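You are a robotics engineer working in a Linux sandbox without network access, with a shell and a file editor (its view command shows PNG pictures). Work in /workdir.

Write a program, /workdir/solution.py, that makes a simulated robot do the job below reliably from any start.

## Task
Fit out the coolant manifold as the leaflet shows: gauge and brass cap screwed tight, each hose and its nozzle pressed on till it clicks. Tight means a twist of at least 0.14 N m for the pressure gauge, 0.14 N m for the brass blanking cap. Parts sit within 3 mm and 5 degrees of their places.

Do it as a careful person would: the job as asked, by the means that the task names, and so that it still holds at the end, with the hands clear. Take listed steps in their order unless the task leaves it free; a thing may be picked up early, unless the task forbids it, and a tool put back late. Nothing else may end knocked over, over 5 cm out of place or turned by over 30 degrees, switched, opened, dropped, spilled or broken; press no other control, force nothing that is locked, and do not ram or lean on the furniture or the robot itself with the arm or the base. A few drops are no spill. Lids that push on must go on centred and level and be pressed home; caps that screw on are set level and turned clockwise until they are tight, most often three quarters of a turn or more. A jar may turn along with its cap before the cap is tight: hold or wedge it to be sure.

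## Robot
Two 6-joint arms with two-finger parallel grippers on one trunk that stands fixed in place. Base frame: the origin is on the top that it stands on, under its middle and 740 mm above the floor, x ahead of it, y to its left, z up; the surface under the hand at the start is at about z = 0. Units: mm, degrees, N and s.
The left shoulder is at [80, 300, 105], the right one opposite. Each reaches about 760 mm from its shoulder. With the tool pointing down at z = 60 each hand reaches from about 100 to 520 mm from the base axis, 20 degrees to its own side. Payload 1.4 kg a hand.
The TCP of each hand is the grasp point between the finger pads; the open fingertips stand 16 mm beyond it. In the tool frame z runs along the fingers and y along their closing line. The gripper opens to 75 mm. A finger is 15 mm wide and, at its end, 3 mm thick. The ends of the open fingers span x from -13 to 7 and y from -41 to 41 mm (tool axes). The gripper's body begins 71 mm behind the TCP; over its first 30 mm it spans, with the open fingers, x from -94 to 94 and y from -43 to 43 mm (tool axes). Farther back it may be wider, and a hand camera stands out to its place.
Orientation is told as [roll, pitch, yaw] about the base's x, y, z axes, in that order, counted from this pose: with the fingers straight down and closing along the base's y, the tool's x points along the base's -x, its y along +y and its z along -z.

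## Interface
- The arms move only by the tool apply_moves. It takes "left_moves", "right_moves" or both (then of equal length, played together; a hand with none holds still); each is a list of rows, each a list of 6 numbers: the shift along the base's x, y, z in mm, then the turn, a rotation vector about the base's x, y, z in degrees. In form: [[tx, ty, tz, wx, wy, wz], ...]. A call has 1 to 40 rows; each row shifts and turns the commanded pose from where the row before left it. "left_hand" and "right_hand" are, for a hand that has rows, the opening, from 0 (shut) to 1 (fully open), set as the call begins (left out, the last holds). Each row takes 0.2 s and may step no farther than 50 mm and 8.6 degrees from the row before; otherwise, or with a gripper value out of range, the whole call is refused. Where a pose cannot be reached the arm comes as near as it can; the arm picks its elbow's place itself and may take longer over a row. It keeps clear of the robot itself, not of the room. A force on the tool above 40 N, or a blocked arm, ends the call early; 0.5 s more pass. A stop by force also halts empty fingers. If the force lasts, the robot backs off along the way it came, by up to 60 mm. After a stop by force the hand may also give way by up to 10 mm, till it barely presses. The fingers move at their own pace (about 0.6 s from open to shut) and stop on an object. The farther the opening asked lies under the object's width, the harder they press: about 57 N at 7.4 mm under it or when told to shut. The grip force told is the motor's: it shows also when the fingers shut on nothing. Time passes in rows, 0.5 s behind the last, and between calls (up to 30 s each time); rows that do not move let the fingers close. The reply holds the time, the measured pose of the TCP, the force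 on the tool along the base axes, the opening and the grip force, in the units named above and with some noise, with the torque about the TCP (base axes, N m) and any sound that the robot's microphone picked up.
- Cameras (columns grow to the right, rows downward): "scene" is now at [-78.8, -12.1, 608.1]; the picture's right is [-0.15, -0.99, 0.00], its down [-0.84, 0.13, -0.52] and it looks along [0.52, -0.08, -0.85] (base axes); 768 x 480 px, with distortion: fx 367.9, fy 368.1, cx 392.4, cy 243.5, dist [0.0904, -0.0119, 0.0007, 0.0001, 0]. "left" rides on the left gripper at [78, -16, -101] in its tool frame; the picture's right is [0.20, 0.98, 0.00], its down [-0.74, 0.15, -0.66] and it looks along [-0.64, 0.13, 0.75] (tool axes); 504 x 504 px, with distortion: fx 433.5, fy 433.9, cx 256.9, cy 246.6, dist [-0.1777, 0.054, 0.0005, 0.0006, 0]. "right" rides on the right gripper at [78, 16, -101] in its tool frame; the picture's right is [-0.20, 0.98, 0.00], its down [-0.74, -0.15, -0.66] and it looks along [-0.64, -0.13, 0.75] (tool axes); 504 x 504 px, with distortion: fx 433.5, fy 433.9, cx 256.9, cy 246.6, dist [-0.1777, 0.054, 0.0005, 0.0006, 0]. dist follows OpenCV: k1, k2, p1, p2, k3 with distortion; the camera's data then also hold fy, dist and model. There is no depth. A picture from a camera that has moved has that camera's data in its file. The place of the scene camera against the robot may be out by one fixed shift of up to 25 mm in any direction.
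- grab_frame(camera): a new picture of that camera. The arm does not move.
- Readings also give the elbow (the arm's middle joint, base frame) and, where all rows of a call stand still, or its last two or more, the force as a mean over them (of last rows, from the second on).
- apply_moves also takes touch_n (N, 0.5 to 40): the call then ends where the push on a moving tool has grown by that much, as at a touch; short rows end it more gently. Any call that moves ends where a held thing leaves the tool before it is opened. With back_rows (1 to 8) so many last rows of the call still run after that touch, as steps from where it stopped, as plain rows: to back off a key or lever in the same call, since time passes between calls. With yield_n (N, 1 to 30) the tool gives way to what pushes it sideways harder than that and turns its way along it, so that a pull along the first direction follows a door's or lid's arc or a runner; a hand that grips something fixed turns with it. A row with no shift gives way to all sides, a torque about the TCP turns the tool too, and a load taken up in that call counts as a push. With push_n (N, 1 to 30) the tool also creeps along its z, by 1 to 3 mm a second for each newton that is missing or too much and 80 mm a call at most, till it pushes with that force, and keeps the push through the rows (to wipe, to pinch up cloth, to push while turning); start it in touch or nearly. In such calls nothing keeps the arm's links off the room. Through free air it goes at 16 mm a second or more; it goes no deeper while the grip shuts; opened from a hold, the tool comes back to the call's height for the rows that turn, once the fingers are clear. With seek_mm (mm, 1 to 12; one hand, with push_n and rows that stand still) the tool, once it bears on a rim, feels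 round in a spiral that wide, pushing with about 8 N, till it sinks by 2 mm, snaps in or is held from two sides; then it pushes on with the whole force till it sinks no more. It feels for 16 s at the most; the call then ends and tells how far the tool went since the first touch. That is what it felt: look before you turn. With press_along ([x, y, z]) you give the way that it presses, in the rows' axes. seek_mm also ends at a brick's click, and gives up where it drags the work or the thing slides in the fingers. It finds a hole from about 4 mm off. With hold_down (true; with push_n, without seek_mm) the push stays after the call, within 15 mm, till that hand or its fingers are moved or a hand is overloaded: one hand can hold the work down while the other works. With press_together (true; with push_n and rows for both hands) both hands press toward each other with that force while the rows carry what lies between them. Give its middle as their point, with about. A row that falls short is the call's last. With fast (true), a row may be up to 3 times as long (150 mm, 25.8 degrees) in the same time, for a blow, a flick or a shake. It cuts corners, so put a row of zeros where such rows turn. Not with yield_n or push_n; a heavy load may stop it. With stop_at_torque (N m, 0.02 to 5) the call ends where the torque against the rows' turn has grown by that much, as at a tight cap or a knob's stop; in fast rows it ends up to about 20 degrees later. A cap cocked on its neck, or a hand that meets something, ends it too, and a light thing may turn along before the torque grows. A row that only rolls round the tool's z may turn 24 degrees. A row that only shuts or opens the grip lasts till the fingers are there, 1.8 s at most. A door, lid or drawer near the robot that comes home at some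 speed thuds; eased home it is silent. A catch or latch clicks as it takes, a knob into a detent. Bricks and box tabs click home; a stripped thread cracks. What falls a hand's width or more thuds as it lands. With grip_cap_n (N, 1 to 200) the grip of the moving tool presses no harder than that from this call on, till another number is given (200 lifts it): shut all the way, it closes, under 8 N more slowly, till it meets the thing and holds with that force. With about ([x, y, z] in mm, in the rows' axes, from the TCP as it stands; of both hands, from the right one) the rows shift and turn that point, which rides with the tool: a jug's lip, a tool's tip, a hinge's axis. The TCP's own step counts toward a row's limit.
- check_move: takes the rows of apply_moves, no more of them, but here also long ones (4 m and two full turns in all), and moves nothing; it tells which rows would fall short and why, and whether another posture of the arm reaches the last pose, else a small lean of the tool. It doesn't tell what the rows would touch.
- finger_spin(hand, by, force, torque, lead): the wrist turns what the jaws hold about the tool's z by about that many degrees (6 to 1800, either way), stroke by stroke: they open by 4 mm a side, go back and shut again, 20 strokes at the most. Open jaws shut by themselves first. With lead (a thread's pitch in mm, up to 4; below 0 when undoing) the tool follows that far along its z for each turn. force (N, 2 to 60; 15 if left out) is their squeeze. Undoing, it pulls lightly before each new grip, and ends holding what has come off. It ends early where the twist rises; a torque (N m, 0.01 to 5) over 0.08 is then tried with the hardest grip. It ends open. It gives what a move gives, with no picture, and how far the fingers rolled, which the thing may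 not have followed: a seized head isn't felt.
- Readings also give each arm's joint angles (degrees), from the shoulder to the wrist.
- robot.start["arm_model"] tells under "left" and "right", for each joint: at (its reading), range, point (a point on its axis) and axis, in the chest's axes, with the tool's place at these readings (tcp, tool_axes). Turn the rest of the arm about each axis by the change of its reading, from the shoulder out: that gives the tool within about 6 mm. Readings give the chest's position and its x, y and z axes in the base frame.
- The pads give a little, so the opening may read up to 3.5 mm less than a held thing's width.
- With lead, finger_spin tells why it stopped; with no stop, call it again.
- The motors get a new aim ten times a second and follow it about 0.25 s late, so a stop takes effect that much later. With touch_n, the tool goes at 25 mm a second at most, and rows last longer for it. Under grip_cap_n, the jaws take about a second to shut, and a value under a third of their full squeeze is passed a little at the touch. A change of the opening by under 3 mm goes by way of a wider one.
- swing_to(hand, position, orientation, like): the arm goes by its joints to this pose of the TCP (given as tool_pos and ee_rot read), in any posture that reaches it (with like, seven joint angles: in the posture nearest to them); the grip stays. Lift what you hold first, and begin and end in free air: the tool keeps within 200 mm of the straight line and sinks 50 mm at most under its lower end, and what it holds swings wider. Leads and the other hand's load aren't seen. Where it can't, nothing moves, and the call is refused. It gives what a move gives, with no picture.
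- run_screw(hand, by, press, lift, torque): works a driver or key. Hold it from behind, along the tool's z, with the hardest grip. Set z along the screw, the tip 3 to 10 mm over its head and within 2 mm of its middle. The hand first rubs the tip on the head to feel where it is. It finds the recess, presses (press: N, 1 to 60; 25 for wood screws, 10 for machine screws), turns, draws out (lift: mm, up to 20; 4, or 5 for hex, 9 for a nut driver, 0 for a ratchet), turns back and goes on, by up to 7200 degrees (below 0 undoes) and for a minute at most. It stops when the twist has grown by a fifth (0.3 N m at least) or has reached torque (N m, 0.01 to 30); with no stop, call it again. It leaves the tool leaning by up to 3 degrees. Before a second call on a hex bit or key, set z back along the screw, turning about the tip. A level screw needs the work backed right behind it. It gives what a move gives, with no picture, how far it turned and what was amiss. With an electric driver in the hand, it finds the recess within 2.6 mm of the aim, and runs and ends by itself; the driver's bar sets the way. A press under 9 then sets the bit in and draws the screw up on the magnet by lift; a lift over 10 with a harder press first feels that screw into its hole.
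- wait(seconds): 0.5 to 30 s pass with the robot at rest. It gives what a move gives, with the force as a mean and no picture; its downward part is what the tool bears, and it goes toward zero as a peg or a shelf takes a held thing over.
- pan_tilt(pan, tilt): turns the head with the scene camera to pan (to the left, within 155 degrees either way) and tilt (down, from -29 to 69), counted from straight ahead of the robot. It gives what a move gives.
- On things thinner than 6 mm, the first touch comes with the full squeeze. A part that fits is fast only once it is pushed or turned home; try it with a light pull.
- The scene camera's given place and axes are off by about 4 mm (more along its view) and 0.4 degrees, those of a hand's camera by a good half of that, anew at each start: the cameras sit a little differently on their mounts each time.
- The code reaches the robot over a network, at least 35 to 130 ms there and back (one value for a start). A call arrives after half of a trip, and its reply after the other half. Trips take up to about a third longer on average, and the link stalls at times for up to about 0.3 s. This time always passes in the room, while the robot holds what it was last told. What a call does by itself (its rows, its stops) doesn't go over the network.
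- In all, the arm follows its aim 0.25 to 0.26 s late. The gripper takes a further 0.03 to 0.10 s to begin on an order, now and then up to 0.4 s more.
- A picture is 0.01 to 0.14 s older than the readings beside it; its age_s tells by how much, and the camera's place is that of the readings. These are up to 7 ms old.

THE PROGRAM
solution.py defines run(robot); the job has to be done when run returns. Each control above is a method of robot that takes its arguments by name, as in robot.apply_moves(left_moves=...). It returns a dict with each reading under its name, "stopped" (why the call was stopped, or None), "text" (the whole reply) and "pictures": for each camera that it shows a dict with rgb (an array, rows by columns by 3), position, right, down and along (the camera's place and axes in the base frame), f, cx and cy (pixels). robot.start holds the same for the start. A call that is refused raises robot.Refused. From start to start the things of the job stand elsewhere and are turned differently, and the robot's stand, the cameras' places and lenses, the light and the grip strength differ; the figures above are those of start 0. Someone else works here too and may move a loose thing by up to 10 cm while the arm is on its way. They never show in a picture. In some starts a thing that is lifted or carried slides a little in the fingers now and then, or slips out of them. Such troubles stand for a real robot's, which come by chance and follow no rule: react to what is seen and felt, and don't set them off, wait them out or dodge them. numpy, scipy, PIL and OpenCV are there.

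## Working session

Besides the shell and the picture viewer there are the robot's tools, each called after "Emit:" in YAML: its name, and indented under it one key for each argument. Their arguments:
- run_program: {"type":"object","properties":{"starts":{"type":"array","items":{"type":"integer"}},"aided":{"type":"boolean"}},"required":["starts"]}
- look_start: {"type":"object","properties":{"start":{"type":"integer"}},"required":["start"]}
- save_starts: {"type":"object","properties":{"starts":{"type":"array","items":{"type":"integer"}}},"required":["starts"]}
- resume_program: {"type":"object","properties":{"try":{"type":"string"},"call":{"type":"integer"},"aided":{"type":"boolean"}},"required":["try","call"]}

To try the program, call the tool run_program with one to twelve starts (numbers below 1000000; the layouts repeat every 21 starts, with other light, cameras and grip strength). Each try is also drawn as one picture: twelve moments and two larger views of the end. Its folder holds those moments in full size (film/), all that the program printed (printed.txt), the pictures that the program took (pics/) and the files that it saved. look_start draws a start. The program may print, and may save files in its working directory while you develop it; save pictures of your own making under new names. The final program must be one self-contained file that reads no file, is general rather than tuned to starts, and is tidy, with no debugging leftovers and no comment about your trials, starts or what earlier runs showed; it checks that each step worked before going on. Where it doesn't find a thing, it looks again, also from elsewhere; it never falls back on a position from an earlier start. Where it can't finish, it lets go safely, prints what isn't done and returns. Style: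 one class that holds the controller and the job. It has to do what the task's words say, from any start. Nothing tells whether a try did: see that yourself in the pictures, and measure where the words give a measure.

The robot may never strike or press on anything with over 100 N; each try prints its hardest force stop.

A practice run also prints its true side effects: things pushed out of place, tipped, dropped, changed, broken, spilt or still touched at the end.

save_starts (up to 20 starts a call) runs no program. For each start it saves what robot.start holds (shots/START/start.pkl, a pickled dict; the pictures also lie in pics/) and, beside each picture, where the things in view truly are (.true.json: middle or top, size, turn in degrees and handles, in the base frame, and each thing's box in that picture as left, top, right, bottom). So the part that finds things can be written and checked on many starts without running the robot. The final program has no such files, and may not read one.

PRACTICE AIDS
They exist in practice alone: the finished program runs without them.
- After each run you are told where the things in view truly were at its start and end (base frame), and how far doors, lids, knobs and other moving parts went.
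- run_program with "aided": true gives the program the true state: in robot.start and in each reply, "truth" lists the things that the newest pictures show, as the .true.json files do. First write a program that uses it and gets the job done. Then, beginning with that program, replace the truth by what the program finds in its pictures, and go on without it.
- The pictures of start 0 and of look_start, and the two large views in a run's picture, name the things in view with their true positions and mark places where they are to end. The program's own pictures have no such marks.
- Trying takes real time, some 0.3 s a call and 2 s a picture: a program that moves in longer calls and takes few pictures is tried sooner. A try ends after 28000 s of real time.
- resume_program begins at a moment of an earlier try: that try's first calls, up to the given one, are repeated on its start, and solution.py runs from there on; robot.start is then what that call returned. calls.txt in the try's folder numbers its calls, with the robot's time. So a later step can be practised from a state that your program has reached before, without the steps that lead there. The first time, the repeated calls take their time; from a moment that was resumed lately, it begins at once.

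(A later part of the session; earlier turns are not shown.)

```bash
cd /workdir/dev/src; cat e_body.py f_find.py
```

```text
# ---------------------------------------------------------------- solid shapes, as balls (x, y, z, radius)

FINGER = [(14, -6, 3), (8, -12, 4), (0, -19, 5), (-9, -28, 6), (-19, -37, 8), (-30, -46, 12), (-42, -62, 18), (-54, -86, 22)]
FINGERTIP, PINCH = 15.5, np.array([-1.5, 0, 9])
TRUNK = np.array([[0, 0, 0, 48], [0, 0, 40, 40]] + [[10 - z / 4, 0, z, 25] for z in range(70, 640, 35)])


def ball_chain(start, end, radius, count):
    centres = start[..., None, :] + (end - start)[..., None, :] * np.linspace(0, 1, count)[:, None]
    return np.concatenate([centres, np.full(centres.shape[:-1] + (1,), radius)], -1)


def moved(pose, balls):
    centres = carry(pose, balls[..., :3])
    return np.concatenate([centres, np.broadcast_to(balls[..., 3:], centres.shape[:-1] + (1,))], -1)


def hand_balls(arm, opening):
    """The fingers at this opening, the gripper's body and the camera, in the tool's frame."""
    fingers = [(x, side * (opening + thick) / 2, z, thick / 2) for z, rear, thick in FINGER for side in (-1, 1)
               for x in np.linspace(rear + 1, 6.5 - thick / 2, 2 + int(-rear / max(thick, 8)))]
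    plate = [(x, y, -75, 13) for x in np.linspace(-85, -5, 6) for y in (-26, -9, 9, 26)]
    motor = [(-44, 0, z, 31) for z in (-105, -135, -165)]
    lens = arm.mount[:3, 3] - 12 * arm.mount[:3, 2]
    bracket = ball_chain(np.array([-10., 0, -118]), lens * [1, 1, 0] - 122 * Z, 13, 5)
    return np.vstack([fingers, plate, motor, bracket, np.r_[lens, 22]])


def part_balls(part):
    heights = np.linspace(6, part.height - 6, int(part.height / 10) + 1)
    rings = [(*(max(part.radius - 8.5, 0) * way + z * Z), 8) for z in heights for way in circle(6 if part.radius > 9 else 1)]
    return np.array(rings)


def link_balls(arm, joints):
    """Foot, upper arm, forearm, wrist and the motor that stands out from it, in the frame of the arm's root."""
    shoulder, elbow, wrist, swivel = np.moveaxis(forward(arm, joints)[1], -2, 0)
    across = turn(joints[..., :1] * Z) @ Y
    outward = np.cross(unit(swivel - wrist), across)
    return np.concatenate([ball_chain(0 * shoulder - 50 * Z, 0 * shoulder + 30 * Z, 48, 3),
                           ball_chain(shoulder, elbow, 42, 7), ball_chain(elbow, wrist, 42, 6),
                           ball_chain(wrist - 25 * across, wrist + 25 * across, 40, 2),
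                           ball_chain(swivel, swivel + 80 * outward, 39, 3)], -2)


def ball_gap(some, others):
    apart = ((some[..., :3] ** 2).sum(-1)[..., None] + (others[..., :3] ** 2).sum(-1)[..., None, :]
             - 2 * some[..., :3] @ np.swapaxes(others[..., :3], -1, -2))
    return (np.sqrt(abs(apart)) - some[..., 3:] - others[..., None, :, 3]).min((-1, -2))


def prism_gap(across, balls, height):
    """Gaps of balls to a prism that stands on z = 0, given their centres' level distance from it."""
    along = abs(balls[..., 2] - height / 2) - height / 2
    outside = np.hypot(np.maximum(across, 0), np.maximum(along, 0))
    return (outside + np.minimum(np.maximum(across, along), 0) - balls[..., 3]).min(-1)


def block_gap(balls, middle, half, height):
    over = abs(balls[..., :2] - middle) - half
    return prism_gap(np.minimum(over.max(-1), 0) + length(np.maximum(over, 0)), balls, height)


def own_gap(hand, links):
    """How far the hand is from where the robot will not bring it, by its arm's foot plate and upper arm."""
    upper = links[..., 3:10, :] * [1, 1, 1, 0] + np.outer([51, 36, 27, 18, 9, 0, 0], [0, 0, 0, 1])
    return np.minimum(ball_gap(hand, upper.astype(hand.dtype)), block_gap(hand + [0, 0, 64, 0], 0, (17, 85), 46) - 23)


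def part_gap(balls, thing):
    """A thing that is only guessed at gets a wider berth, and a hose the height of the longest."""
    local = moved(inverse(thing.pose).astype(balls.dtype), balls)
    part = LONG_HOSE if thing.part.colour == "blue" and thing.stands and not thing.sure else thing.part
    return prism_gap(length(local[..., :2]) - part.radius, local, part.height) - 8 * (not thing.sure)


# ---------------------------------------------------------------- the map of the bench

CELL = 4.
MAP_CORNER = np.array([-700., -800])
MAP_CELLS = np.stack(np.meshgrid(np.arange(300), np.arange(400)), -1) * CELL + MAP_CORNER
LOW, BULKY, FOREIGN, TALL = 10., 95., 110., 280.
WORKPLACE = 370.  # what stands farther from the manifold than this is most likely no part of the job


def distance_map(region):
    """Signed distance in mm from a region of the map."""
    outside, inside = (cv2.distanceTransform(side.astype(np.uint8), cv2.DIST_L2, 5) for side in (~region, region))
    return (np.clip(outside - inside, -200, 200) * CELL - np.where(region, -CELL, CELL) / 2).astype(np.float32)


def bulk_maps(covered, unseen):
    """Distance maps by height: whatever covers the bench is taken to be tall if it is wide or foreign."""
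    inside = distance_map(distance_map(distance_map(covered) < 6) < -6)

    def wider_than(radius, spread):
        return distance_map(inside < -radius) < radius * spread

    bulky, tall = (wider_than(radius, 1.4) & wider_than(32, 1.1) for radius in (41, 85))
    foreign = (inside < -6) & (length(MAP_CELLS) > WORKPLACE)
    return {BULKY: distance_map(bulky | unseen), FOREIGN: distance_map(foreign), TALL: distance_map(tall)}


def on_map(distances, points):
    return sample(distances, (points[..., :2] - MAP_CORNER) / CELL)


# ---------------------------------------------------------------- finding parts

FAMILIES = {"dial": [GAUGE], "case": [FALLEN_GAUGE], "metal": [CAP],
            "orange": [NEEDLE, SHOWER, WIDE], "blue": [LONG_HOSE, MEDIUM_HOSE, SHORT_HOSE]}
HIDDEN = -.125
STANDING, LEANING = np.array([5, 5, 1.5, .7, .7, .7]), np.array([5, 5, 3, 15, 15, 15])


def manifold_mask(view, blocks):
    """The pixels that these blocks of the manifold take up, with a margin for their blurred edge."""
    mask = np.zeros(view.depth.shape, np.uint8)
    for middle, half, height in blocks:
        corners = np.array([(*(middle + np.multiply(half, (x, y))), z) for x in (-1, 1) for y in (-1, 1) for z in (0, height)])
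        if carry(inverse(view.pose), corners)[:, 2].min() > 10:
            cv2.fillConvexPoly(mask, cv2.convexHull(project(view, corners).round().astype(np.int32)), 1)
    return cv2.dilate(mask, np.ones((3, 3))) > 0


def evidence_for(view, family):
    """From 1 where the family's colour shows to -1 where it does not; near 0 where that tells nothing."""
    colour = np.minimum(2.5 * cv2.GaussianBlur(view.maps[family], (0, 0), .6) - 1, 1)
    behind = manifold_mask(view, MANIFOLD_BLOCKS)
    alike = {"blue": False, "orange": manifold_mask(view, SPIGOT_BLOCKS)}.get(family, behind)
    return np.where((view.depth < FAR) | alike | behind & (colour < 0), HIDDEN, colour).astype(np.float32)


def middle_of(thing):
    return carry(thing.pose, [Z * thing.part.height / 2])[0]


def has_fallen(thing):
    return thing.pose[2, 2] < .9


def apart(thing, other):
    """Level distance of two things of one colour; endless if their colours differ."""
    return length((middle_of(thing) - middle_of(other))[:2]) if thing.part.colour == other.part.colour else np.inf


def is_nut(thing, others):
    """Whether what looks like the cap is just the brass nut of the fallen gauge."""
    return thing.part is CAP and any(other.sure and other.part is FALLEN_GAUGE
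                                     and length((middle_of(thing) - middle_of(other))[:2]) < 30 for other in others)


def agree(new, old):
    """Whether two close looks show the same, and the earlier one was sure or came from another side."""
    return (new.part is old.part and min(new.score, old.score) > 1.25 and new.pose[:3, 2] @ old.pose[:3, 2] > .96
            and length(middle_of(new) - middle_of(old)) < 5 and (old.sure or angle_between(new.sight, old.sight) > 25))


def rests(part):
    """The ways in which a part may rest: its rotation and the height of its middle. The cap may also be propped up."""
    half = part.height / 2
    tilts = [tilt for tilt in np.flatnonzero(np.bincount(part.falls_to) > 25) if tilt] + [30] * (part is CAP)
    ways = [(np.eye(3), half + .4 * LOW)] * (part is not FALLEN_GAUGE)
    for tilt in tilts:
        count = (24 if half > 20 else 12) if tilt < 180 else int(part is not CAP and part is not GAUGE)
        ways += [(turn(yaw * Z) @ turn(tilt * Y), part.foot[tilt] + half * np.cos(np.radians(tilt)))
                 for yaw in np.linspace(0, 360, count, endpoint=False)]
    return ways


def silhouette(view, part, pose, scale):
    """The part's coloured face as a small mask, and the pixel of that mask's corner."""
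    profile = np.array([[DIAL_RADIUS, part.height]] * 2) if part is GAUGE else part.profile
    rings = project(view, carry(pose, profile[:, None, :1] * circle(16) + profile[:, None, 1:] * Z)) * scale
    corner = np.floor(rings.min((0, 1))).astype(int) - 4
    width, height = np.minimum(np.ceil(rings.max((0, 1))).astype(int) + 5 - corner, 400)
    mask = np.zeros((3 * height, 3 * width), np.uint8)
    for band in np.concatenate([rings[:-1], rings[1:]], 1):
        cv2.fillConvexPoly(mask, cv2.convexHull(np.round(3 * (band - corner) + 1).astype(np.int32)), 255)
    return cv2.resize(mask, (width, height), interpolation=cv2.INTER_AREA).astype(np.float32) / 255, corner


def patch(image, corner, shape):
    return cv2.warpAffine(image, np.c_[np.eye(2), -corner], shape[::-1], flags=cv2.INTER_NEAREST)


def rim_of(mask):
    return cv2.dilate(mask, np.ones((5, 5))) - cv2.dilate(mask, np.ones((2, 2)))


def slide_template(view, evidence, seed, part, rest, scale):
    """Puts a resting part where, covering the seed pixel, it explains the most of the evidence."""
    rotation, height = rest
    pixel, stands = seed / scale, abs(rotation[2, 2]) > .99
    for _ in range(2):
        pose = frame(rotation, at_height(view, pixel, height)[0] - rotation @ Z * part.height / 2)
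        mask, corner = silhouette(view, part, pose, scale)
        size = np.array(mask.shape[::-1])
        sums = cv2.matchTemplate(patch(evidence, seed - size + 1, tuple(2 * size[::-1] - 1)), mask, cv2.TM_CCORR)
        sums[mask[::-1, ::-1] < .3] = -1e6
        _, gain, _, best = cv2.minMaxLoc(sums)
        shift = seed - size + 1 + best - corner
        pixel = pixel + shift / scale
    pose = frame(rotation, at_height(view, pixel, height)[0] - rotation @ Z * part.height / 2)
    return Bag(part=part, pose=pose, stands=stands, gain=gain * (1 if stands else .9), share=0, looks=[])


def grade(view, evidence, thing, scale):
    """Notes how much evidence a placed part explains, how well it is filled and how free its rim is."""
    mask, corner = silhouette(view, thing.part, thing.pose, scale)
    seen = patch(evidence, corner, mask.shape)
    shown = (seen != 0) & (seen != HIDDEN)
    thing.gain, thing.shown = (seen * mask).sum(), (mask * shown).sum() / max(mask.sum(), 1)
    thing.fill, spill = ((seen * area * shown).sum() / max((area * shown).sum(), 1) for area in (mask, rim_of(mask)))
    thing.match = (thing.fill - spill) / 2
    return cv2.dilate(mask, np.ones((3, 3))) > .1, corner


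def fit_part(view, part, pose, spread, reaches=(8, 5, 3, 2, 2)):
    """Fits a part's outline; it turns about its middle."""
    middle, camera = frame(position=Z * part.height / 2), inverse(view.pose)
    fit = fit_edges(view, lambda eye: part_edges(part, eye), lambda tried: camera @ tried @ inverse(middle),
                    pose @ middle, np.diag(np.array(spread, float) ** -2), reaches, bleed=.3)
    fit.pose = fit.pose @ inverse(middle)
    return fit


def fit_resting(view, thing, reaches=(8, 5, 3, 2, 2)):
    """Fits a loose part. One that stands is put on the bench or on a board, by its size and the ground round it."""
    part, pose = thing.part, thing.pose
    if thing.stands:
        thing.pose = fit_part(view, part, pose, (20, 20, 10, .5, .5, .5), reaches).pose
        middle, eye = middle_of(thing), view.pose[:3, 3]
        foot = middle - Z * part.height / 2
        ground = project(view, foot + (part.radius + 6) * circle(24)[circle(24) @ (eye - foot) > 0])
        level = LOW * (foot[2] + 14 * (.45 - sample(view.maps["bench"], ground, .45).mean()) > LOW / 2)
        pose = shifted(thing.pose, (middle - eye) * (level - foot[2]) / min(middle[2] - eye[2], -40))
        reaches = (4, 3, 2, 2)
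    fit = fit_part(view, part, pose, STANDING if thing.stands else LEANING, reaches)
    thing.pose, thing.share = fit.pose, fit.share


def orient_cap(view, thing):
    """The cap's outline is the same either way up, so it is turned over if its dark bore is at the wrong end."""
    facing = -unit(thing.sight) @ thing.pose[:3, 2]
    rings = np.array([5, 9.3])[:, None, None] * circle(24) + Z * CAP.height * (facing > 0)
    inner, outer = sample(view.maps["light"], project(view, carry(thing.pose, rings)))
    if (np.median(outer - inner) > .12) == (facing > 0):
        thing.pose = thing.pose @ frame(turn(180 * X), Z * CAP.height)
    thing.sure = thing.sure and abs(facing) > .3


def clarity(thing):
    """How plainly a fitted part shows. A full outline will do alone, as colours fade in the hand's shadow."""
    return max(thing.share + thing.match, 1.5 * thing.share)


def merit(thing, known, close):
    """How well a placed part explains a patch of colour; less if it lies, or is known to be elsewhere."""
    elsewhere = any(old.sure and old.part is thing.part and apart(old, thing) > 45 for old in known)
    return thing.gain * (1 + thing.share) * (1 if thing.stands else .85 if close else .7) * (.85 if elsewhere else 1)


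def find_parts(view, family, wanted, allowed, close, known=()):
    """Parts of one colour, the plainest first. In close pictures their outlines are fitted as well."""
    scale = .5 if close else 1
    evidence = cv2.resize(evidence_for(view, family), None, fx=scale, fy=scale, interpolation=cv2.INTER_AREA)
    blur = 5 * scale * view.lens[0, 0] * max(-view.pose[2, 2], .5) / view.pose[2, 3] * (2 if wanted[0].colour == "white" else 1)
    rows, columns = np.indices(evidence.shape)
    open_pixels = allowed[(rows / scale / 4).astype(int), (columns / scale / 4).astype(int)]
    found, untried = [], np.ones_like(open_pixels)
    for _ in range(10):
        left = np.maximum(evidence, 0) * open_pixels
        peaks = (cv2.GaussianBlur(left, (0, 0), blur) - cv2.GaussianBlur(left, (0, 0), 3 * blur)) * untried * (left > 0)
        _, peak, _, seed = cv2.minMaxLoc(peaks)
        if peak < .08:
            break
        tried = sorted((slide_template(view, evidence, np.array(seed), part, rest, scale)
                        for part in wanted for rest in rests(part)), key=lambda thing: -thing.gain)[:5]
        for thing in tried:
            if close:
                fit_resting(view, thing)
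            grade(view, evidence, thing, scale)
        best = max(tried, key=lambda thing: merit(thing, known, close))
        rival = max((merit(thing, known, close) for thing in tried if thing.part is not best.part), default=0)
        untried &= np.hypot(columns - seed[0], rows - seed[1]) > 3 * blur
        if best.match > .55 and best.shown > .75 * (best.part is FALLEN_GAUGE):
            mask, corner = grade(view, evidence, best, scale)
            evidence[patch(mask.astype(np.uint8), -corner, evidence.shape) > 0] = HIDDEN
            best.score, best.sight = best.share + best.match, middle_of(best) - view.pose[:3, 3]
            best.sure = (best.score > (1.3 if family in ("metal", "case") else 1.52) and best.shown > .7
                         and merit(best, known, close) > 1.1 * rival
                         and in_sight(view, carry(best.pose, np.outer([0, best.part.height + 5], Z)), 350).all())
            if close and best.part is CAP:
                orient_cap(view, best)
            if best.part is GAUGE and not best.stands:
                best.part, best.sure = FALLEN_GAUGE, False
            found.append(best)
    return found
```

```bash
cd /workdir/dev/src; cat d_vision.py; cat ../dbg.py; cat ../chaos.py ../wrapper.py
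```

```text
# ---------------------------------------------------------------- pictures

FAR = 5000.


def make_view(picture, pose):
    """The picture, balanced on the green of the bench, with a soft map for each colour of the job."""
    rgb = picture["rgb"].astype(np.float32)
    some = rgb[::4, ::4].reshape(-1, 3) + 4
    red, blue = np.log(some[:, 0] / some[:, 1]), np.log(some[:, 2] / some[:, 1])
    bench = (abs(red + .275) < .225) & (abs(blue + .185) < .215) & (red + blue < -.2) & (some[:, 1] > 45)
    if bench.sum() > 300:
        cast = np.exp([-.21 - np.median(red[bench]), 0, -.16 - np.median(blue[bench])])
        rgb *= (cast * 110 / np.median(some[bench, 1])).astype(np.float32)
    soft = cv2.GaussianBlur(rgb, (0, 0), .6) + 5
    red, blue, light = np.log(soft[..., 0] / soft[..., 1]), np.log(soft[..., 2] / soft[..., 1]), np.log(soft.mean(2))
    maps = dict(bench=ramp(red, -.03, -.12) * ramp(red, -.6, -.45) * ramp(blue, .02, -.06) * ramp(blue, -.5, -.35),
                blue=ramp(blue, .12, .32) * ramp(red, -.15, -.35),
                orange=ramp(red, .28, .44) * ramp(blue, -.2, -.4), warm=ramp(red - blue, .2, .5),
                brass=ramp(blue, -.4, -.65) * ramp(red, .52, .38) * ramp(red, -.15, -.05),
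                white=ramp(light, 4.5, 4.9) * ramp(abs(blue), .45, .25) * ramp(abs(red), .2, .12),
                dark=5.5 - light, light=light - 3)
    maps.update(metal=np.maximum(maps["brass"], .42 * maps["warm"]), dial=maps["white"],
                case=np.max([maps["warm"], ramp(red, -.17, -.09), ramp(light, 3.5, 3.25)], 0) * (1 - maps["orange"]))
    return Bag(rgb=rgb, maps=maps, pose=pose, dist=np.array(picture["dist"], float), depth=np.full_like(light, FAR),
               lens=np.array([[picture["f"], 0, picture["cx"]], [0, picture["fy"], picture["cy"]], [0, 0, 1]]))


def to_pixels(view, points):
    """Pixels of points given in the camera's frame."""
    x, y = np.moveaxis(points[..., :2] / np.maximum(points[..., 2:], 1), -1, 0)
    k1, k2, p1, p2, k3 = view.dist
    r2 = np.minimum(x * x + y * y, 3)
    gain = 1 + r2 * (k1 + r2 * (k2 + r2 * k3))
    bent = np.stack([x * gain + 2 * p1 * x * y + p2 * (r2 + 2 * x * x),
                     y * gain + p1 * (r2 + 2 * y * y) + 2 * p2 * x * y], -1)
    return np.clip(bent * view.lens.diagonal()[:2] + view.lens[:2, 2], -5000, 5000)


def project(view, points):
    return to_pixels(view, (points - view.pose[:3, 3]) @ view.pose[:3, :3])


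def at_height(view, pixels, height):
    """Where the rays through these pixels meet a level plane."""
    flat = cv2.undistortPoints(np.array(pixels, float).reshape(-1, 1, 2), view.lens, view.dist)[:, 0]
    rays = np.c_[flat, np.ones(len(flat))] @ view.pose[:3, :3].T
    return view.pose[:3, 3] + rays * (height - view.pose[2, 3]) / np.minimum(rays[:, 2:], -1e-3)


def floor_of(view, height):
    """For every fourth pixel each way, the point of a level plane that it shows."""
    pixels = np.indices(view.depth.shape)[::-1, ::4, ::4].transpose(1, 2, 0)
    return at_height(view, pixels, height).reshape(pixels.shape[:2] + (3,))


def veil(view, balls):
    """Notes for each pixel how far the camera can see before one of these balls is in the way."""
    seen = moved(inverse(view.pose), balls)
    seen = seen[seen[:, 2] > np.maximum(seen[:, 3], length(seen[:, :2]) / 2)]
    seen = seen[np.argsort(-length(seen[:, :3]))]
    across = unit(np.cross(seen[:, :3], Y))
    rims = circle(12)[:, :2] @ np.stack([across, np.cross(unit(seen[:, :3]), across)], 1) * seen[:, None, 3:]
    view.depth[:] = FAR
    for ball, rim in zip(seen, to_pixels(view, seen[:, None, :3] + 1.04 * rims)):
        cv2.fillConvexPoly(view.depth, rim.round().astype(np.int32), float(length(ball[:3]) - ball[3] / 2))


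def sample(image, pixels, outside=0):
    grid = pixels.astype(np.float32).reshape(-1, pixels.shape[-2], 2)
    if not grid.size:
        return np.zeros(pixels.shape[:-1] + image.shape[2:], np.float32)
    values = cv2.remap(image, grid, None, cv2.INTER_LINEAR, borderMode=cv2.BORDER_CONSTANT, borderValue=outside)
    return values.reshape(pixels.shape[:-1] + image.shape[2:])


def in_sight(view, points, farthest=FAR):
    distance = length(points - view.pose[:3, 3])
    return (sample(view.depth, project(view, points)) > distance) & (distance < farthest)


# ---------------------------------------------------------------- edge models
# An edge group is (map inside, map outside or None, least contrast, rows of point + tangent + outward).

def line_edge(a, b, outward, count):
    a, b = np.array(a, float), np.array(b, float)
    points = a + (b - a) * (np.arange(count)[:, None] + .5) / count
    return np.c_[points, np.tile(unit(b - a), (count, 1)), np.tile(outward, (count, 1))]


def ring_edge(centre, radius, count):
    outward = circle(count)
    return np.c_[centre + radius * outward, np.cross(Z, outward), outward]


def prism_outline(corners, bottom, top, eye, counts):
    edges = []
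    for a, b, count in zip(corners, np.roll(corners, -1, 0), counts):
        outward = unit(np.cross(b - a, Z))
        near = (eye - a) @ outward > 0
        height = Z * (bottom if near else top)
        edges.append(line_edge(a + height, b + height, outward + (-Z if near else Z), count))
    return np.vstack(edges)


def manifold_edges(eye):
    wide, long, high = MANIFOLD
    body = np.array([[-wide, -long, 0], [wide, -long, 0], [wide, long, 0], [-wide, long, 0]])
    nuts = [prism_outline(10.16 * circle(6) + spigot * Y, high, 36.85, eye, [3] * 6) for spigot in SPIGOTS]
    bores = [ring_edge(spigot, 2.78, 12) for spigot in SPIGOTS] + [ring_edge(nipple, 3.32, 12) for nipple in NIPPLES]
    groups = [("brass", "bench", .5, prism_outline(body, 1.25, high, eye, [8, 50, 8, 50])),
              ("orange", None, .5, np.vstack(nuts)), ("dark", None, .25, np.vstack(bores))]
    if eye[0] < -60:
        label = np.array([[-wide, y, z] for y, z in ((-42.1, 8.8), (42.1, 8.8), (42.1, 21), (-42.1, 21))])
        sides = zip(label, np.roll(label, -1, 0), (-Z, Y, Z, -Y), (20, 3, 20, 3))
        groups.append(("white", "brass", .3, np.vstack([line_edge(*side) for side in sides])))
    return groups


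def behind_part(part, eye, points):
    """Which points the eye cannot see for the part; all in the part's frame."""
    rays = unit(points - eye)
    nearest = ((Z * part.height / 2 - eye) * rays).sum(1)
    reach = np.hypot(part.height / 2, part.radius)
    distance = nearest[:, None] + np.linspace(-reach, reach, 60)
    probes = eye + rays[:, None] * distance[..., None]
    inside = length(probes[..., :2]) < np.interp(probes[..., 2], part.profile[:, 1], part.profile[:, 0], 0, 0)
    return inside, distance < length(points - eye)[:, None]


def part_outline(part, eye):
    """The outline of a turned part as seen from the eye, in the part's frame."""
    profile = np.vstack([[0, 0], part.profile, [0, part.height]])
    along = np.diff(profile, axis=0)
    normals = unit(along[:, ::-1] * [1, -1])
    radial, bearing, rows = circle(40), np.arctan2(eye[1], eye[0]), []
    facing = normals[:, :1] * (radial @ eye - profile[:-1, :1]) + normals[:, 1:] * (eye[2] - profile[:-1, 1:]) > 0
    for i, (radius, height) in enumerate(part.profile):
        outward = radial[facing[i] != facing[i + 1]]
        points = radius * outward + height * Z
        tangent = np.cross(Z, outward)
        normal = unit(np.cross(tangent, points - eye))
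        mean = normals[i] + normals[i + 1]
        normal *= np.sign((normal * (mean[0] * outward + mean[1] * Z)).sum(1))[:, None]
        rows.append(np.c_[points, tangent, normal])
    for (radius, height), step, normal in zip(profile, along, normals):
        cosine = (radius - normal[1] * (eye[2] - height) / max(normal[0], 1e-6)) / max(length(eye[:2]), 1e-6)
        for angle in bearing + np.arccos(cosine) * np.array([1, -1]) if abs(cosine) < 1 else ():
            outward = np.array([np.cos(angle), np.sin(angle), 0])
            foot = radius * outward + height * Z
            rows.append(line_edge(foot, foot + step[0] * outward + step[1] * Z, normal[0] * outward + normal[1] * Z,
                                  int(length(step) / 2 + 1)))
    rows = np.vstack(rows)
    return rows[~behind_part(part, eye, rows[:, :3] + .3 * rows[:, 6:])[0].any(1)]


def part_edges(part, eye):
    dial = ("light", None, .4, ring_edge(Z * part.height, DIAL_RADIUS, 60))
    if part is FALLEN_GAUGE:
        return [("case", None, .45, part_outline(part, eye))] + [dial] * bool(unit(eye - Z * part.height)[2] > .3)
    return [dial if part is GAUGE else (part.colour, None, .45, part_outline(part, eye))]


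def find_edges(view, pixels, normals, inside, outside, reach):
    """Along each normal: the offset of the strongest step out of the inside colour, and its contrast."""
    offsets = np.arange(-reach - 3, reach + 3.01, .5)
    lines = pixels[:, None] + normals[:, None] * offsets[:, None]

    def before_and_after(name):
        means = ndimage.uniform_filter1d(sample(view.maps[name], lines), 5, axis=1)
        return means[:, 2:-10], means[:, 10:-2]

    contrast = np.subtract(*before_and_after(inside))
    if outside:
        contrast = np.minimum(contrast, before_and_after(outside)[1])
    best = np.argmax(contrast * (1 - .3 * (offsets[6:-6] / reach) ** 2), 1)
    offset, steps = offsets[6 + best], np.arange(-2.5, 2.51, .5)
    for _ in range(2):
        colours = sample(view.rgb, pixels[:, None] + normals[:, None] * (offset[:, None] + steps)[..., None])
        colours -= colours[:, -2:].mean(1, keepdims=True)
        step = colours[:, :2].mean(1, keepdims=True)
        share = np.clip((colours * step).sum(2) / ((step * step).sum(2) + 1e-3), 0, 1)
        slope = np.diff(share, axis=1).clip(max=0) ** 2 + 1e-9
        offset = offset + np.clip(slope @ (steps[1:] - .25) / slope.sum(1), -1, 1)
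    return offset, contrast[np.arange(len(best)), best]


def match_edges(view, groups, in_camera, reach):
    """Model points with the pixel and normal of the edge found for each, and how many were in sight."""
    matches, shown = [np.zeros((0, 7))], 0
    for inside, outside, least, rows in groups:
        pixels, ahead, out = (to_pixels(view, carry(in_camera, rows[:, :3] + .1 * way))
                              for way in (0, rows[:, 3:6], rows[:, 6:]))
        normals = unit(ahead - pixels)[:, ::-1] * [1, -1]
        normals *= np.where(((out - pixels) * normals).sum(1) < 0, -1, 1)[:, None]
        depth = sample(view.depth, pixels[:, None] + 4 * circle(4)[:, :2]).min(1, initial=FAR)
        clear = depth > length(carry(in_camera, rows[:, :3]))
        if clear.any():
            offset, contrast = find_edges(view, pixels[clear], normals[clear], inside, outside, reach)
            found = pixels[clear] + normals[clear] * offset[:, None]
            matches.append(np.c_[rows[clear, :3], found, normals[clear]][contrast > least])
            shown += clear.sum()
    return np.vstack(matches), shown


def fit_edges(view, edges, in_camera, pose, weight, reaches, start=None, bleed=0.):
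    """Moves a pose, held to its first value by weight, till the model's edges lie on the picture's.

    in_camera(pose) places the model in the camera's frame; edges(eye) gives its edge groups.
    All edges together may seem to lie bleed pixels farther out or in than they do.
    """
    prior, pose = pose, pose if start is None else start
    nudges = .01 * np.eye(7, 6, -1)
    for reach in reaches:
        placed = in_camera(pose)
        matches, shown = match_edges(view, edges(inverse(placed)[:3, 3]), placed, reach)
        for _ in range(3):
            pixels = to_pixels(view, carry(in_camera(nudged(pose, nudges)), matches[:, :3]))
            miss = ((pixels - matches[:, 3:5]) * matches[:, 5:]).sum(-1)
            slopes = (miss[1:] - miss[0]) / .01
            trust = 1 / (1 + (miss[0] * 4 / reach) ** 2) / max(reach / 2, 1) ** 2
            weighted = (slopes - (slopes @ trust)[:, None] * bleed ** 2 / (1 + bleed ** 2 * trust.sum())) * trust
            pull = weighted @ miss[0] + weight @ step_between(prior, pose)
            pose = nudged(pose, -np.linalg.solve(weighted @ slopes.T + weight, pull))
    good = int((abs(miss[0]) < 1).sum())
    return Bag(pose=pose, weight=weighted @ slopes.T, good=good, share=good / max(shown, 1), matches=matches)


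def loosened(weight, spread):
    """The weight of a measurement that has this much more scatter."""
    return weight @ np.linalg.inv(np.eye(6) + np.diag(np.square(spread)) @ weight)


def aim_at_manifold(view, span):
    """The camera's pose, turned by up to span pixels so that the manifold's colours fall into place."""
    along = np.arange(-115, 116, 10.)
    clues = [([[x, y, z] for y in along for x, z in ((-14, 30), (14, 30), (-19, 5))], "brass", 1),
             ([[x, spigot[1] + y, 37] for spigot in SPIGOTS for x in (-5, 0, 5) for y in (-5, 0, 5)], "orange", 2),
             ([[x, y, z] for y in along for x, z in ((27, 30), (-27, 0))], "brass", -1),
             ([[x, y, 30] for x in (-10, 0, 10) for y in (-130, 130)], "brass", -2)]
    steps = np.linspace(-span, span, 41)
    shifts = np.stack(np.meshgrid(steps, steps), -1).reshape(-1, 1, 2)
    tried = []
    for roll in np.linspace(-1, 1, 5) * span / 16:
        pose = view.pose @ frame(turn(roll * Z))
        scores = sum(gain * sample(view.maps[name], to_pixels(view, carry(inverse(pose), points)) + shifts).sum(1)
                     for points, name, gain in clues)
        right, down = np.degrees(shifts[scores.argmax(), 0] / view.lens[0, 0])
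        tried.append((scores.max(), pose @ frame(turn([down, -right, 0]))))
    return max(tried, key=lambda entry: entry[0])[1]


def find_manifold(view):
    """The manifold's pose in a scene picture: three orange spigots in a row on a brass bar; or None."""
    labels, count = ndimage.label(view.maps["orange"] > .5)
    if count < 3:
        return None
    spots = at_height(view, np.array(ndimage.center_of_mass(labels > 0, labels, range(1, count + 1)))[:, ::-1], 38)
    best, best_share = None, .45
    for i, j in np.argwhere(abs(length(spots[:, None] - spots) - 84) < 10):
        middle, along = (spots[i] + spots[j]) / 2 * [1, 1, 0], unit(spots[i] - spots[j])
        pose = frame(np.c_[np.cross(along, Z), along, Z], middle)
        if length(spots - middle - 38 * Z).min() < 8 and carry(inverse(pose), [view.pose[:3, 3]])[0, 0] < 0:
            top = carry(pose, [[x, y, 30] for x in (-14, 14) for y in range(-115, 116, 10)])
            share = sample(view.maps["brass"], project(view, top)).mean()
            if share > best_share:
                best, best_share = pose, share
    return best

import pickle,sys,time,os,traceback,zlib
import sol
from sol import *
np.set_printoptions(precision=1,suppress=True,linewidth=220)
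class Spy:
    def __init__(s,robot):
        s.r=robot; s.start=robot.start; s.Refused=robot.Refused; s.n=0; s.truth={}; s.job=None; s.f=open('log.txt','w'); s.note(robot.start); s.t0=time.time()
    def note(s,r):
        for t in r.get('truth',[]): s.truth[t['name']]=t
    def log(s,*a): print(*a,file=s.f,flush=True)
    def __getattr__(s,name):
        def call(**k):
            r=getattr(s.r,name)(**k); s.n+=1; s.note(r)
            if name=='apply_moves' and r['stopped'] and 'torque' not in r['stopped']: s.log('STOPPED',r['stopped'][:160])
            if name=='grab_frame': s.picture=r['pictures'][k['camera']]; s.seen=r.get('truth',[])
            elif name=='check_move':
                if 'short' in r['text']: s.log(s.n,'check',r['text'][:200].replace('\n',' '))
            elif name=='apply_moves':
                a=s.job.arms['right_moves' in k]; side=a.side; s.job.reading=r; T=s.job.tool(a)
                extra=[l for l in r['text'].split('\n') if not l.startswith(('left_','right_','chest','time_s','head')) and 'joints allow' not in l and l]
                opts={x:(np.round(y,2).tolist()) for x,y in k.items() if 'moves' not in x}
                s.log(' ',s.n,side[0],len(k[side+'_moves']),opts or '','t',r['time_s'],'p',T[:3,3],*(('up',np.degrees((T@a.held.pose)[:2,2])) if a.held else ()),'F',s.job.force(a),'M',r[side+'_moment'],'o',r[side+'_opening'],r[side+'_gripper_force'],[e[:70] for e in extra] or '')
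            return r
        return call
FIT_PART=sol.fit_part; GRADE=sol.grade
def brief(t):
    m=middle_of(t); return f"{t.part.name[:4].upper() if t.sure else t.part.name[:4]}{'' if t.stands and t.pose[2,2]>0 else '~%d'%angle_between(t.pose[:3,2],Z)}{'^' if t.stands and m[2]-t.part.height/2>7 else ''}({m[0]:.0f},{m[1]:.0f}|{t.score:.1f})"
def gr(g): return 'lean %.0f h %.0f'%(angle_between(g[:3,2],-Z)*np.sign(-g[2,0]),carry(g,[PINCH])[0,2])
class DebugJob(Job):
    def __init__(s,robot):
        s.spy=Spy(robot); s.spy.job=s; super().__init__(s.spy); s.views=[]; s.log=s.spy.log; s.mode=None; sol.fit_part=s.spy_fit; sol.grade=s.spy_grade; s.grades=[]
    def spy_grade(s,view,ev,t,scale):
        r=GRADE(view,ev,t,scale)
        if s.mode=='again' and scale==1: s.grades.append('share %.2f match %.2f shown %.2f fill %.2f |'%(t.share,t.match,t.shown,t.fill))
        return r
    def keep(s,v,kind,**k):
        p=dict(s.spy.picture); p['rgb']=cv2.imencode('.jpg',p['rgb'],[1,98,cv2.IMWRITE_JPEG_SAMPLING_FACTOR,cv2.IMWRITE_JPEG_SAMPLING_FACTOR_444])[1]
        s.views.append(dict(p=p,pose=v.pose,robot=v.robot,kind=kind,n=s.spy.n,truth=s.spy.seen,alltruth=dict(s.spy.truth),toworld=s.toworld(s.main),view=v.__dict__.setdefault('notes',[]),**k))
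    def toworld(s,arm): return shifted(arm.stand,arm.calibration[FOOT])@inverse(arm.root)
    def scene_view(s):
        v=super().scene_view()
        if v: s.keep(v,'scene'); s.log(s.spy.n,'scene',len(s.views)-1)
        return v
    def hand_view(s,arm):
        c=arm.calibration.copy(); v=super().hand_view(arm)
        q=s.joints(arm); pred=true_tool(arm,q,c)@true_mount(arm,c)
        s.log(s.spy.n,'view',len(s.views),arm.side,'placed' if v.placed else '-',step_between(pred,v.pose) if v.placed else '')
        s.keep(v,arm.side,tool=v.tool,opening=s.opening(arm),q=q,placed=v.placed,tag=getattr(s,'tag',None)); return v
    def note(s,found):
        super().note(found); s.log('   found',' '.join(brief(t) for t in found)); s.log('   loose',' '.join(brief(t) for t in s.loose))
    def locate(s,part):
        s.log('==== LOCATE',part.name); s.state(f'st{s.spy.n}.pkl'); return super().locate(part)
    def direct(s,thing):
        t0=time.time(); r=super().direct(thing)
        s.log('DIRECT' if any(thing is t for t in s.loose) else '   spot',brief(thing),len(r[0]),'cost %.1f'%r[1],gr(r[0][0]) if len(r[0]) else '','%.1fs'%(time.time()-t0)); return r
    def removal(s,thing,limit):
        t0=time.time(); r=super().removal(thing,limit)
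        s.log('REMOVAL',brief(thing),*((r.arm.side,len(r.grips),gr(r.grips[0]),'to',r.berth.spot,'cost %.0f detour %.0f'%(r.cost,r.berth.detour)) if r else ('none',)),'%.1fs'%(time.time()-t0)); return r
    def sweep(s,thing):
        t0=time.time(); r=super().sweep(thing)
        s.log('REMOVAL sweep',brief(thing),*((r.arm.side,len(r.poses),'to',middle_of(r.pushed)) if r else ('none',)),'%.1fs'%(time.time()-t0)); return r
    def grasp(s,arm,thing,grips):
        super().grasp(arm,thing,grips); s.log('   grasped',gr(inverse(arm.held.pose)))
    def set_down(s,arm,spot):
        p=arm.held.part; super().set_down(arm,spot); s.log('SET DOWN',brief(s.loose[-1]))
    def stroke(s,*a):
        r=super().stroke(*a); s.main.held and s.log('   stroke',r); return r
    def check_hold(s,arm,view):
        before=arm.held.pose; s.mode='hand'; s.fits=[]
        try: super().check_hold(arm,view)
        finally: s.mode=None
        f,own=next(x for x in s.fits if x[0].pose is arm.held.pose); eye=carry(inverse(f.pose),[own.pose[:3,3]])[0]; b=max(s.fits[1:],key=lambda x:x[0].good)[0]
        view.notes.append((project(own,carry(f.pose,part_edges(arm.held.part,eye)[0][3][:,:3])),f.matches[:,3:5]))
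        s.log('   hold' if f is s.fits[0][0] else '   SLID',s.fits[0][0].good,'%.2f'%s.fits[0][0].share,b.good,step_between(before,b.pose)[[0,2,4]],step_between(before,arm.held.pose)[[0,2,4]],'foot',(view.tool@arm.held.pose)[:3,3],s.truly(arm.held.part))
    def truly(s,part):
        t=s.spy.truth.get(NAMES[part.name]); return ('true',t['centre'],t['tilt'],t['yaw']) if t else ''
    def sight_again(s,arm,thing,near):
        before=thing.pose; s.mode='again'
        s.grades=[]
        try: r=super().sight_again(arm,thing,near)
        finally: s.mode=None; s.log('   grades',*[s.grades[i] for i in sorted({0,len(s.grades)-1})])
        s.log('   again',step_between(before,thing.pose),thing.pose[:3,3]); return r
    def line_up(s,*a):
        s.mode='base'; r=super().line_up(*a); s.mode=None; return r
    def presence(s,thing,views):
        r=super().presence(thing,views); s.log('PRESENT' if not r[0]<.5 else 'GONE',thing.part.name,len(views),'%.2f'%r[0],np.degrees(r[1][:2,2]),s.truly(thing.part)); return r
    def axis_of(s,thing,views):
        s.mode='axis'; s.fits=[]; r=super().axis_of(thing,views); s.mode=None
        for f,v in s.fits:
            s.log('   axisfit',f.good,'%.2f'%f.share,f.pose[:3,3]-thing.part.seat,np.degrees(f.pose[:2,2]))
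            v.notes.append((project(v,carry(f.pose,part_edges(thing.part,carry(inverse(f.pose),[v.pose[:3,3]])[0])[0][3][:,:3])),f.matches[:,3:5]))
        s.log('AXIS',thing.part.name,np.degrees(r[:2]),s.truly(thing.part)); return r
    def screw_on(s,arm):
        s.turned=0; super().screw_on(arm); s.log('TIGHT turned',round(s.turned),'foot',s.foot(arm),s.reading[arm.side+'_moment'])
    def twist(s,arm,goal,angle,**k):
        a=s.tool(arm); r=super().twist(arm,goal,angle,**k)
        if angle>0: s.turned+=(-step_between(a,s.tool(arm))[5]+90)%360-90
        return r
    def recover(s):
        e=sys.exc_info()[1]; s.log('SETBACK',repr(e) if isinstance(e,Setback) else traceback.format_exc()); s.state(f'st{s.spy.n}.pkl'); super().recover()
    def spy_fit(s,view,part,pose,*a,**k):
        f=FIT_PART(view,part,pose,*a,**k)
        if s.mode in('hand','axis'): s.fits.append((f,view))
        elif s.mode or s.main.held:
            eye=carry(inverse(f.pose),[view.pose[:3,3]])[0]
            view.notes.append((project(view,carry(f.pose,part_edges(part,eye)[0][3][:,:3])),f.matches[:,3:5]))
            if s.mode!='again': s.log('   fit',s.mode,part.name[:5],f.good,'%.2f'%f.share,step_between(pose,f.pose))
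        return f
    def save(s):
        pickle.dump(s.views,open('views.pkl','wb')); s.log('real time',round(time.time()-s.spy.t0),'cpu',round(time.process_time()),'MB',__import__('resource').getrusage(0).ru_maxrss//1024)
    def state(s,name):
        d={k:v for k,v in s.__dict__.items() if k not in('spy','robot','views','log','reading','troubles','fits','begin')}
        pickle.dump(d,open(name,'wb')); s.log('STATE',name,'call',s.spy.n)
    def restore(s,name):
        s.__dict__.update(pickle.load(open(name,'rb')))
        s.__dict__.pop('begin',None); isinstance(s.__dict__.get('leaning'),list) and s.__dict__.pop('leaning')
        if FOREIGN not in s.clutter: s.clutter.update(bulk_maps(s.covered,s.unseen))
        for t in s.loose: t.__dict__.setdefault('sight',-Z)
        for t in s.loose+s.fitted+[a.held for a in s.arms if a.held]: t.part=FALLEN_GAUGE if t.part.name==GAUGE.name and t.pose[2,2]<.9 and any(t is x for x in s.loose) else next(p for p in PARTS if p.name==t.part.name)
def load(run):
    import glob
    V=pickle.load(open((glob.glob(f'/workdir/runs/{run}/views.pkl')+glob.glob(f'/workdir/runs/{run}*/views.pkl'))[0],'rb'))
    return V
def view_of(d):
    p=dict(d['p']); p['rgb']=cv2.imdecode(p['rgb'],1); v=make_view(p,d['pose']); v.robot=d['robot']; return v
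def image(v,flip=False):
    im=(np.clip(v.rgb/220,0,1)**.8*255).astype(np.uint8)[...,::-1].copy(); return im[::-1,::-1].copy() if flip else im
NAMES={p.name:n for p,n in zip(PARTS,["pressure gauge","brass blanking cap","long coolant hose","medium coolant hose","short coolant hose","needle nozzle","shower nozzle","wide nozzle"])}

DATA=[f'020_start{i}' for i in range(1,11)]+[f'021_start{i}' for i in range(11,21) if i!=14]
def crop(v,point,half,size,flip=False):
    c=project(v,np.array([point],float))[0]; h=half*v.lens[0,0]/length(v.pose[:3,3]-point); k=size/2/h*(-1 if flip else 1)
    A=np.array([[k,0,size/2-k*c[0]],[0,k,size/2-k*c[1]]]); return cv2.warpAffine(image(v),A,(size,size),flags=cv2.INTER_CUBIC),A

def debug_run(robot,state=None,then=None):
    j=DebugJob(robot)
    try:
        if state: j.restore(state); j.begin=lambda:True
        (then or DebugJob.work)(j)
    except Exception: j.log(traceback.format_exc()); print(traceback.format_exc()[-600:])
    j.save()

def offline(run,state):
    """A job as it stood at a state of a run, both arms parked, on a kinematic stand-in."""
    from fake import Fake
    k=int(run.split('start')[1])%21; j=DebugJob(Fake(k)); j.log=j.spy.log=lambda *a:print(*a)
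    for a in j.arms:
        T=a.root@forward(a,PARKED)[0]; j.spy.r.r[a.side+'_tool_pos']=T[:3,3]; j.spy.r.r[a.side+'_ee_rot']=Rotation.from_matrix(T[:3,:3]@TOOL_DOWN).as_euler('xyz',degrees=True)
    j.reading=j.spy.r.r; j.restore(f'/workdir/runs/{run}/{state}.pkl'); j.state=lambda n:None; return j
from dbg import *
class Chaos(DebugJob):
    """practice only: lets parts fall at random moments of a carry"""
    P=.5
    def travel(s,arm,goals):
        r=s.__dict__.setdefault('luck',np.random.default_rng(int(abs(s.spy.start['left_tool_pos'][0])*100)+s.spy.n)); d=s.__dict__.setdefault('drops',[])
        s.armed=bool(arm.held) and arm.held.part.name not in d and len(d)<4 and r.random()<s.P
        try: return super().travel(arm,goals)
        finally: s.armed=False
    def act(s,arm,rows,opening=None,**k):
        if getattr(s,'armed',False):
            s.armed=False; s.drops.append(arm.held.part.name); i=int(s.luck.integers(0,len(rows)-1))
            if i: super().act(arm,rows[:i])
            s.log('CHAOS',arm.held.part.name,'row',i,'of',len(rows),'foot',s.foot(arm),'tilt %.0f'%angle_between((s.tool(arm)@arm.held.pose)[:3,2],Z))
            super().act(arm,np.vstack([rows[i:i+3],STILL[:2]]),s.opening(arm)+4); super().act(arm,STILL[:1],0)
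            s.reading['stopped']='chaos'; return 'chaos'
        return super().act(arm,rows,opening,**k)
    def locate(s,part):
        try: return super().locate(part)
        finally: s.log('TRULY',part.name,s.truly(part))
def chaos_run(robot):
    j=Chaos(robot)
    try: j.work()
    except Exception: j.log(traceback.format_exc()); print(traceback.format_exc()[-600:])
    j.save()
import sys; sys.path.insert(0,'/workdir/dev')
from dbg import *
def run(robot): debug_run(robot)
```

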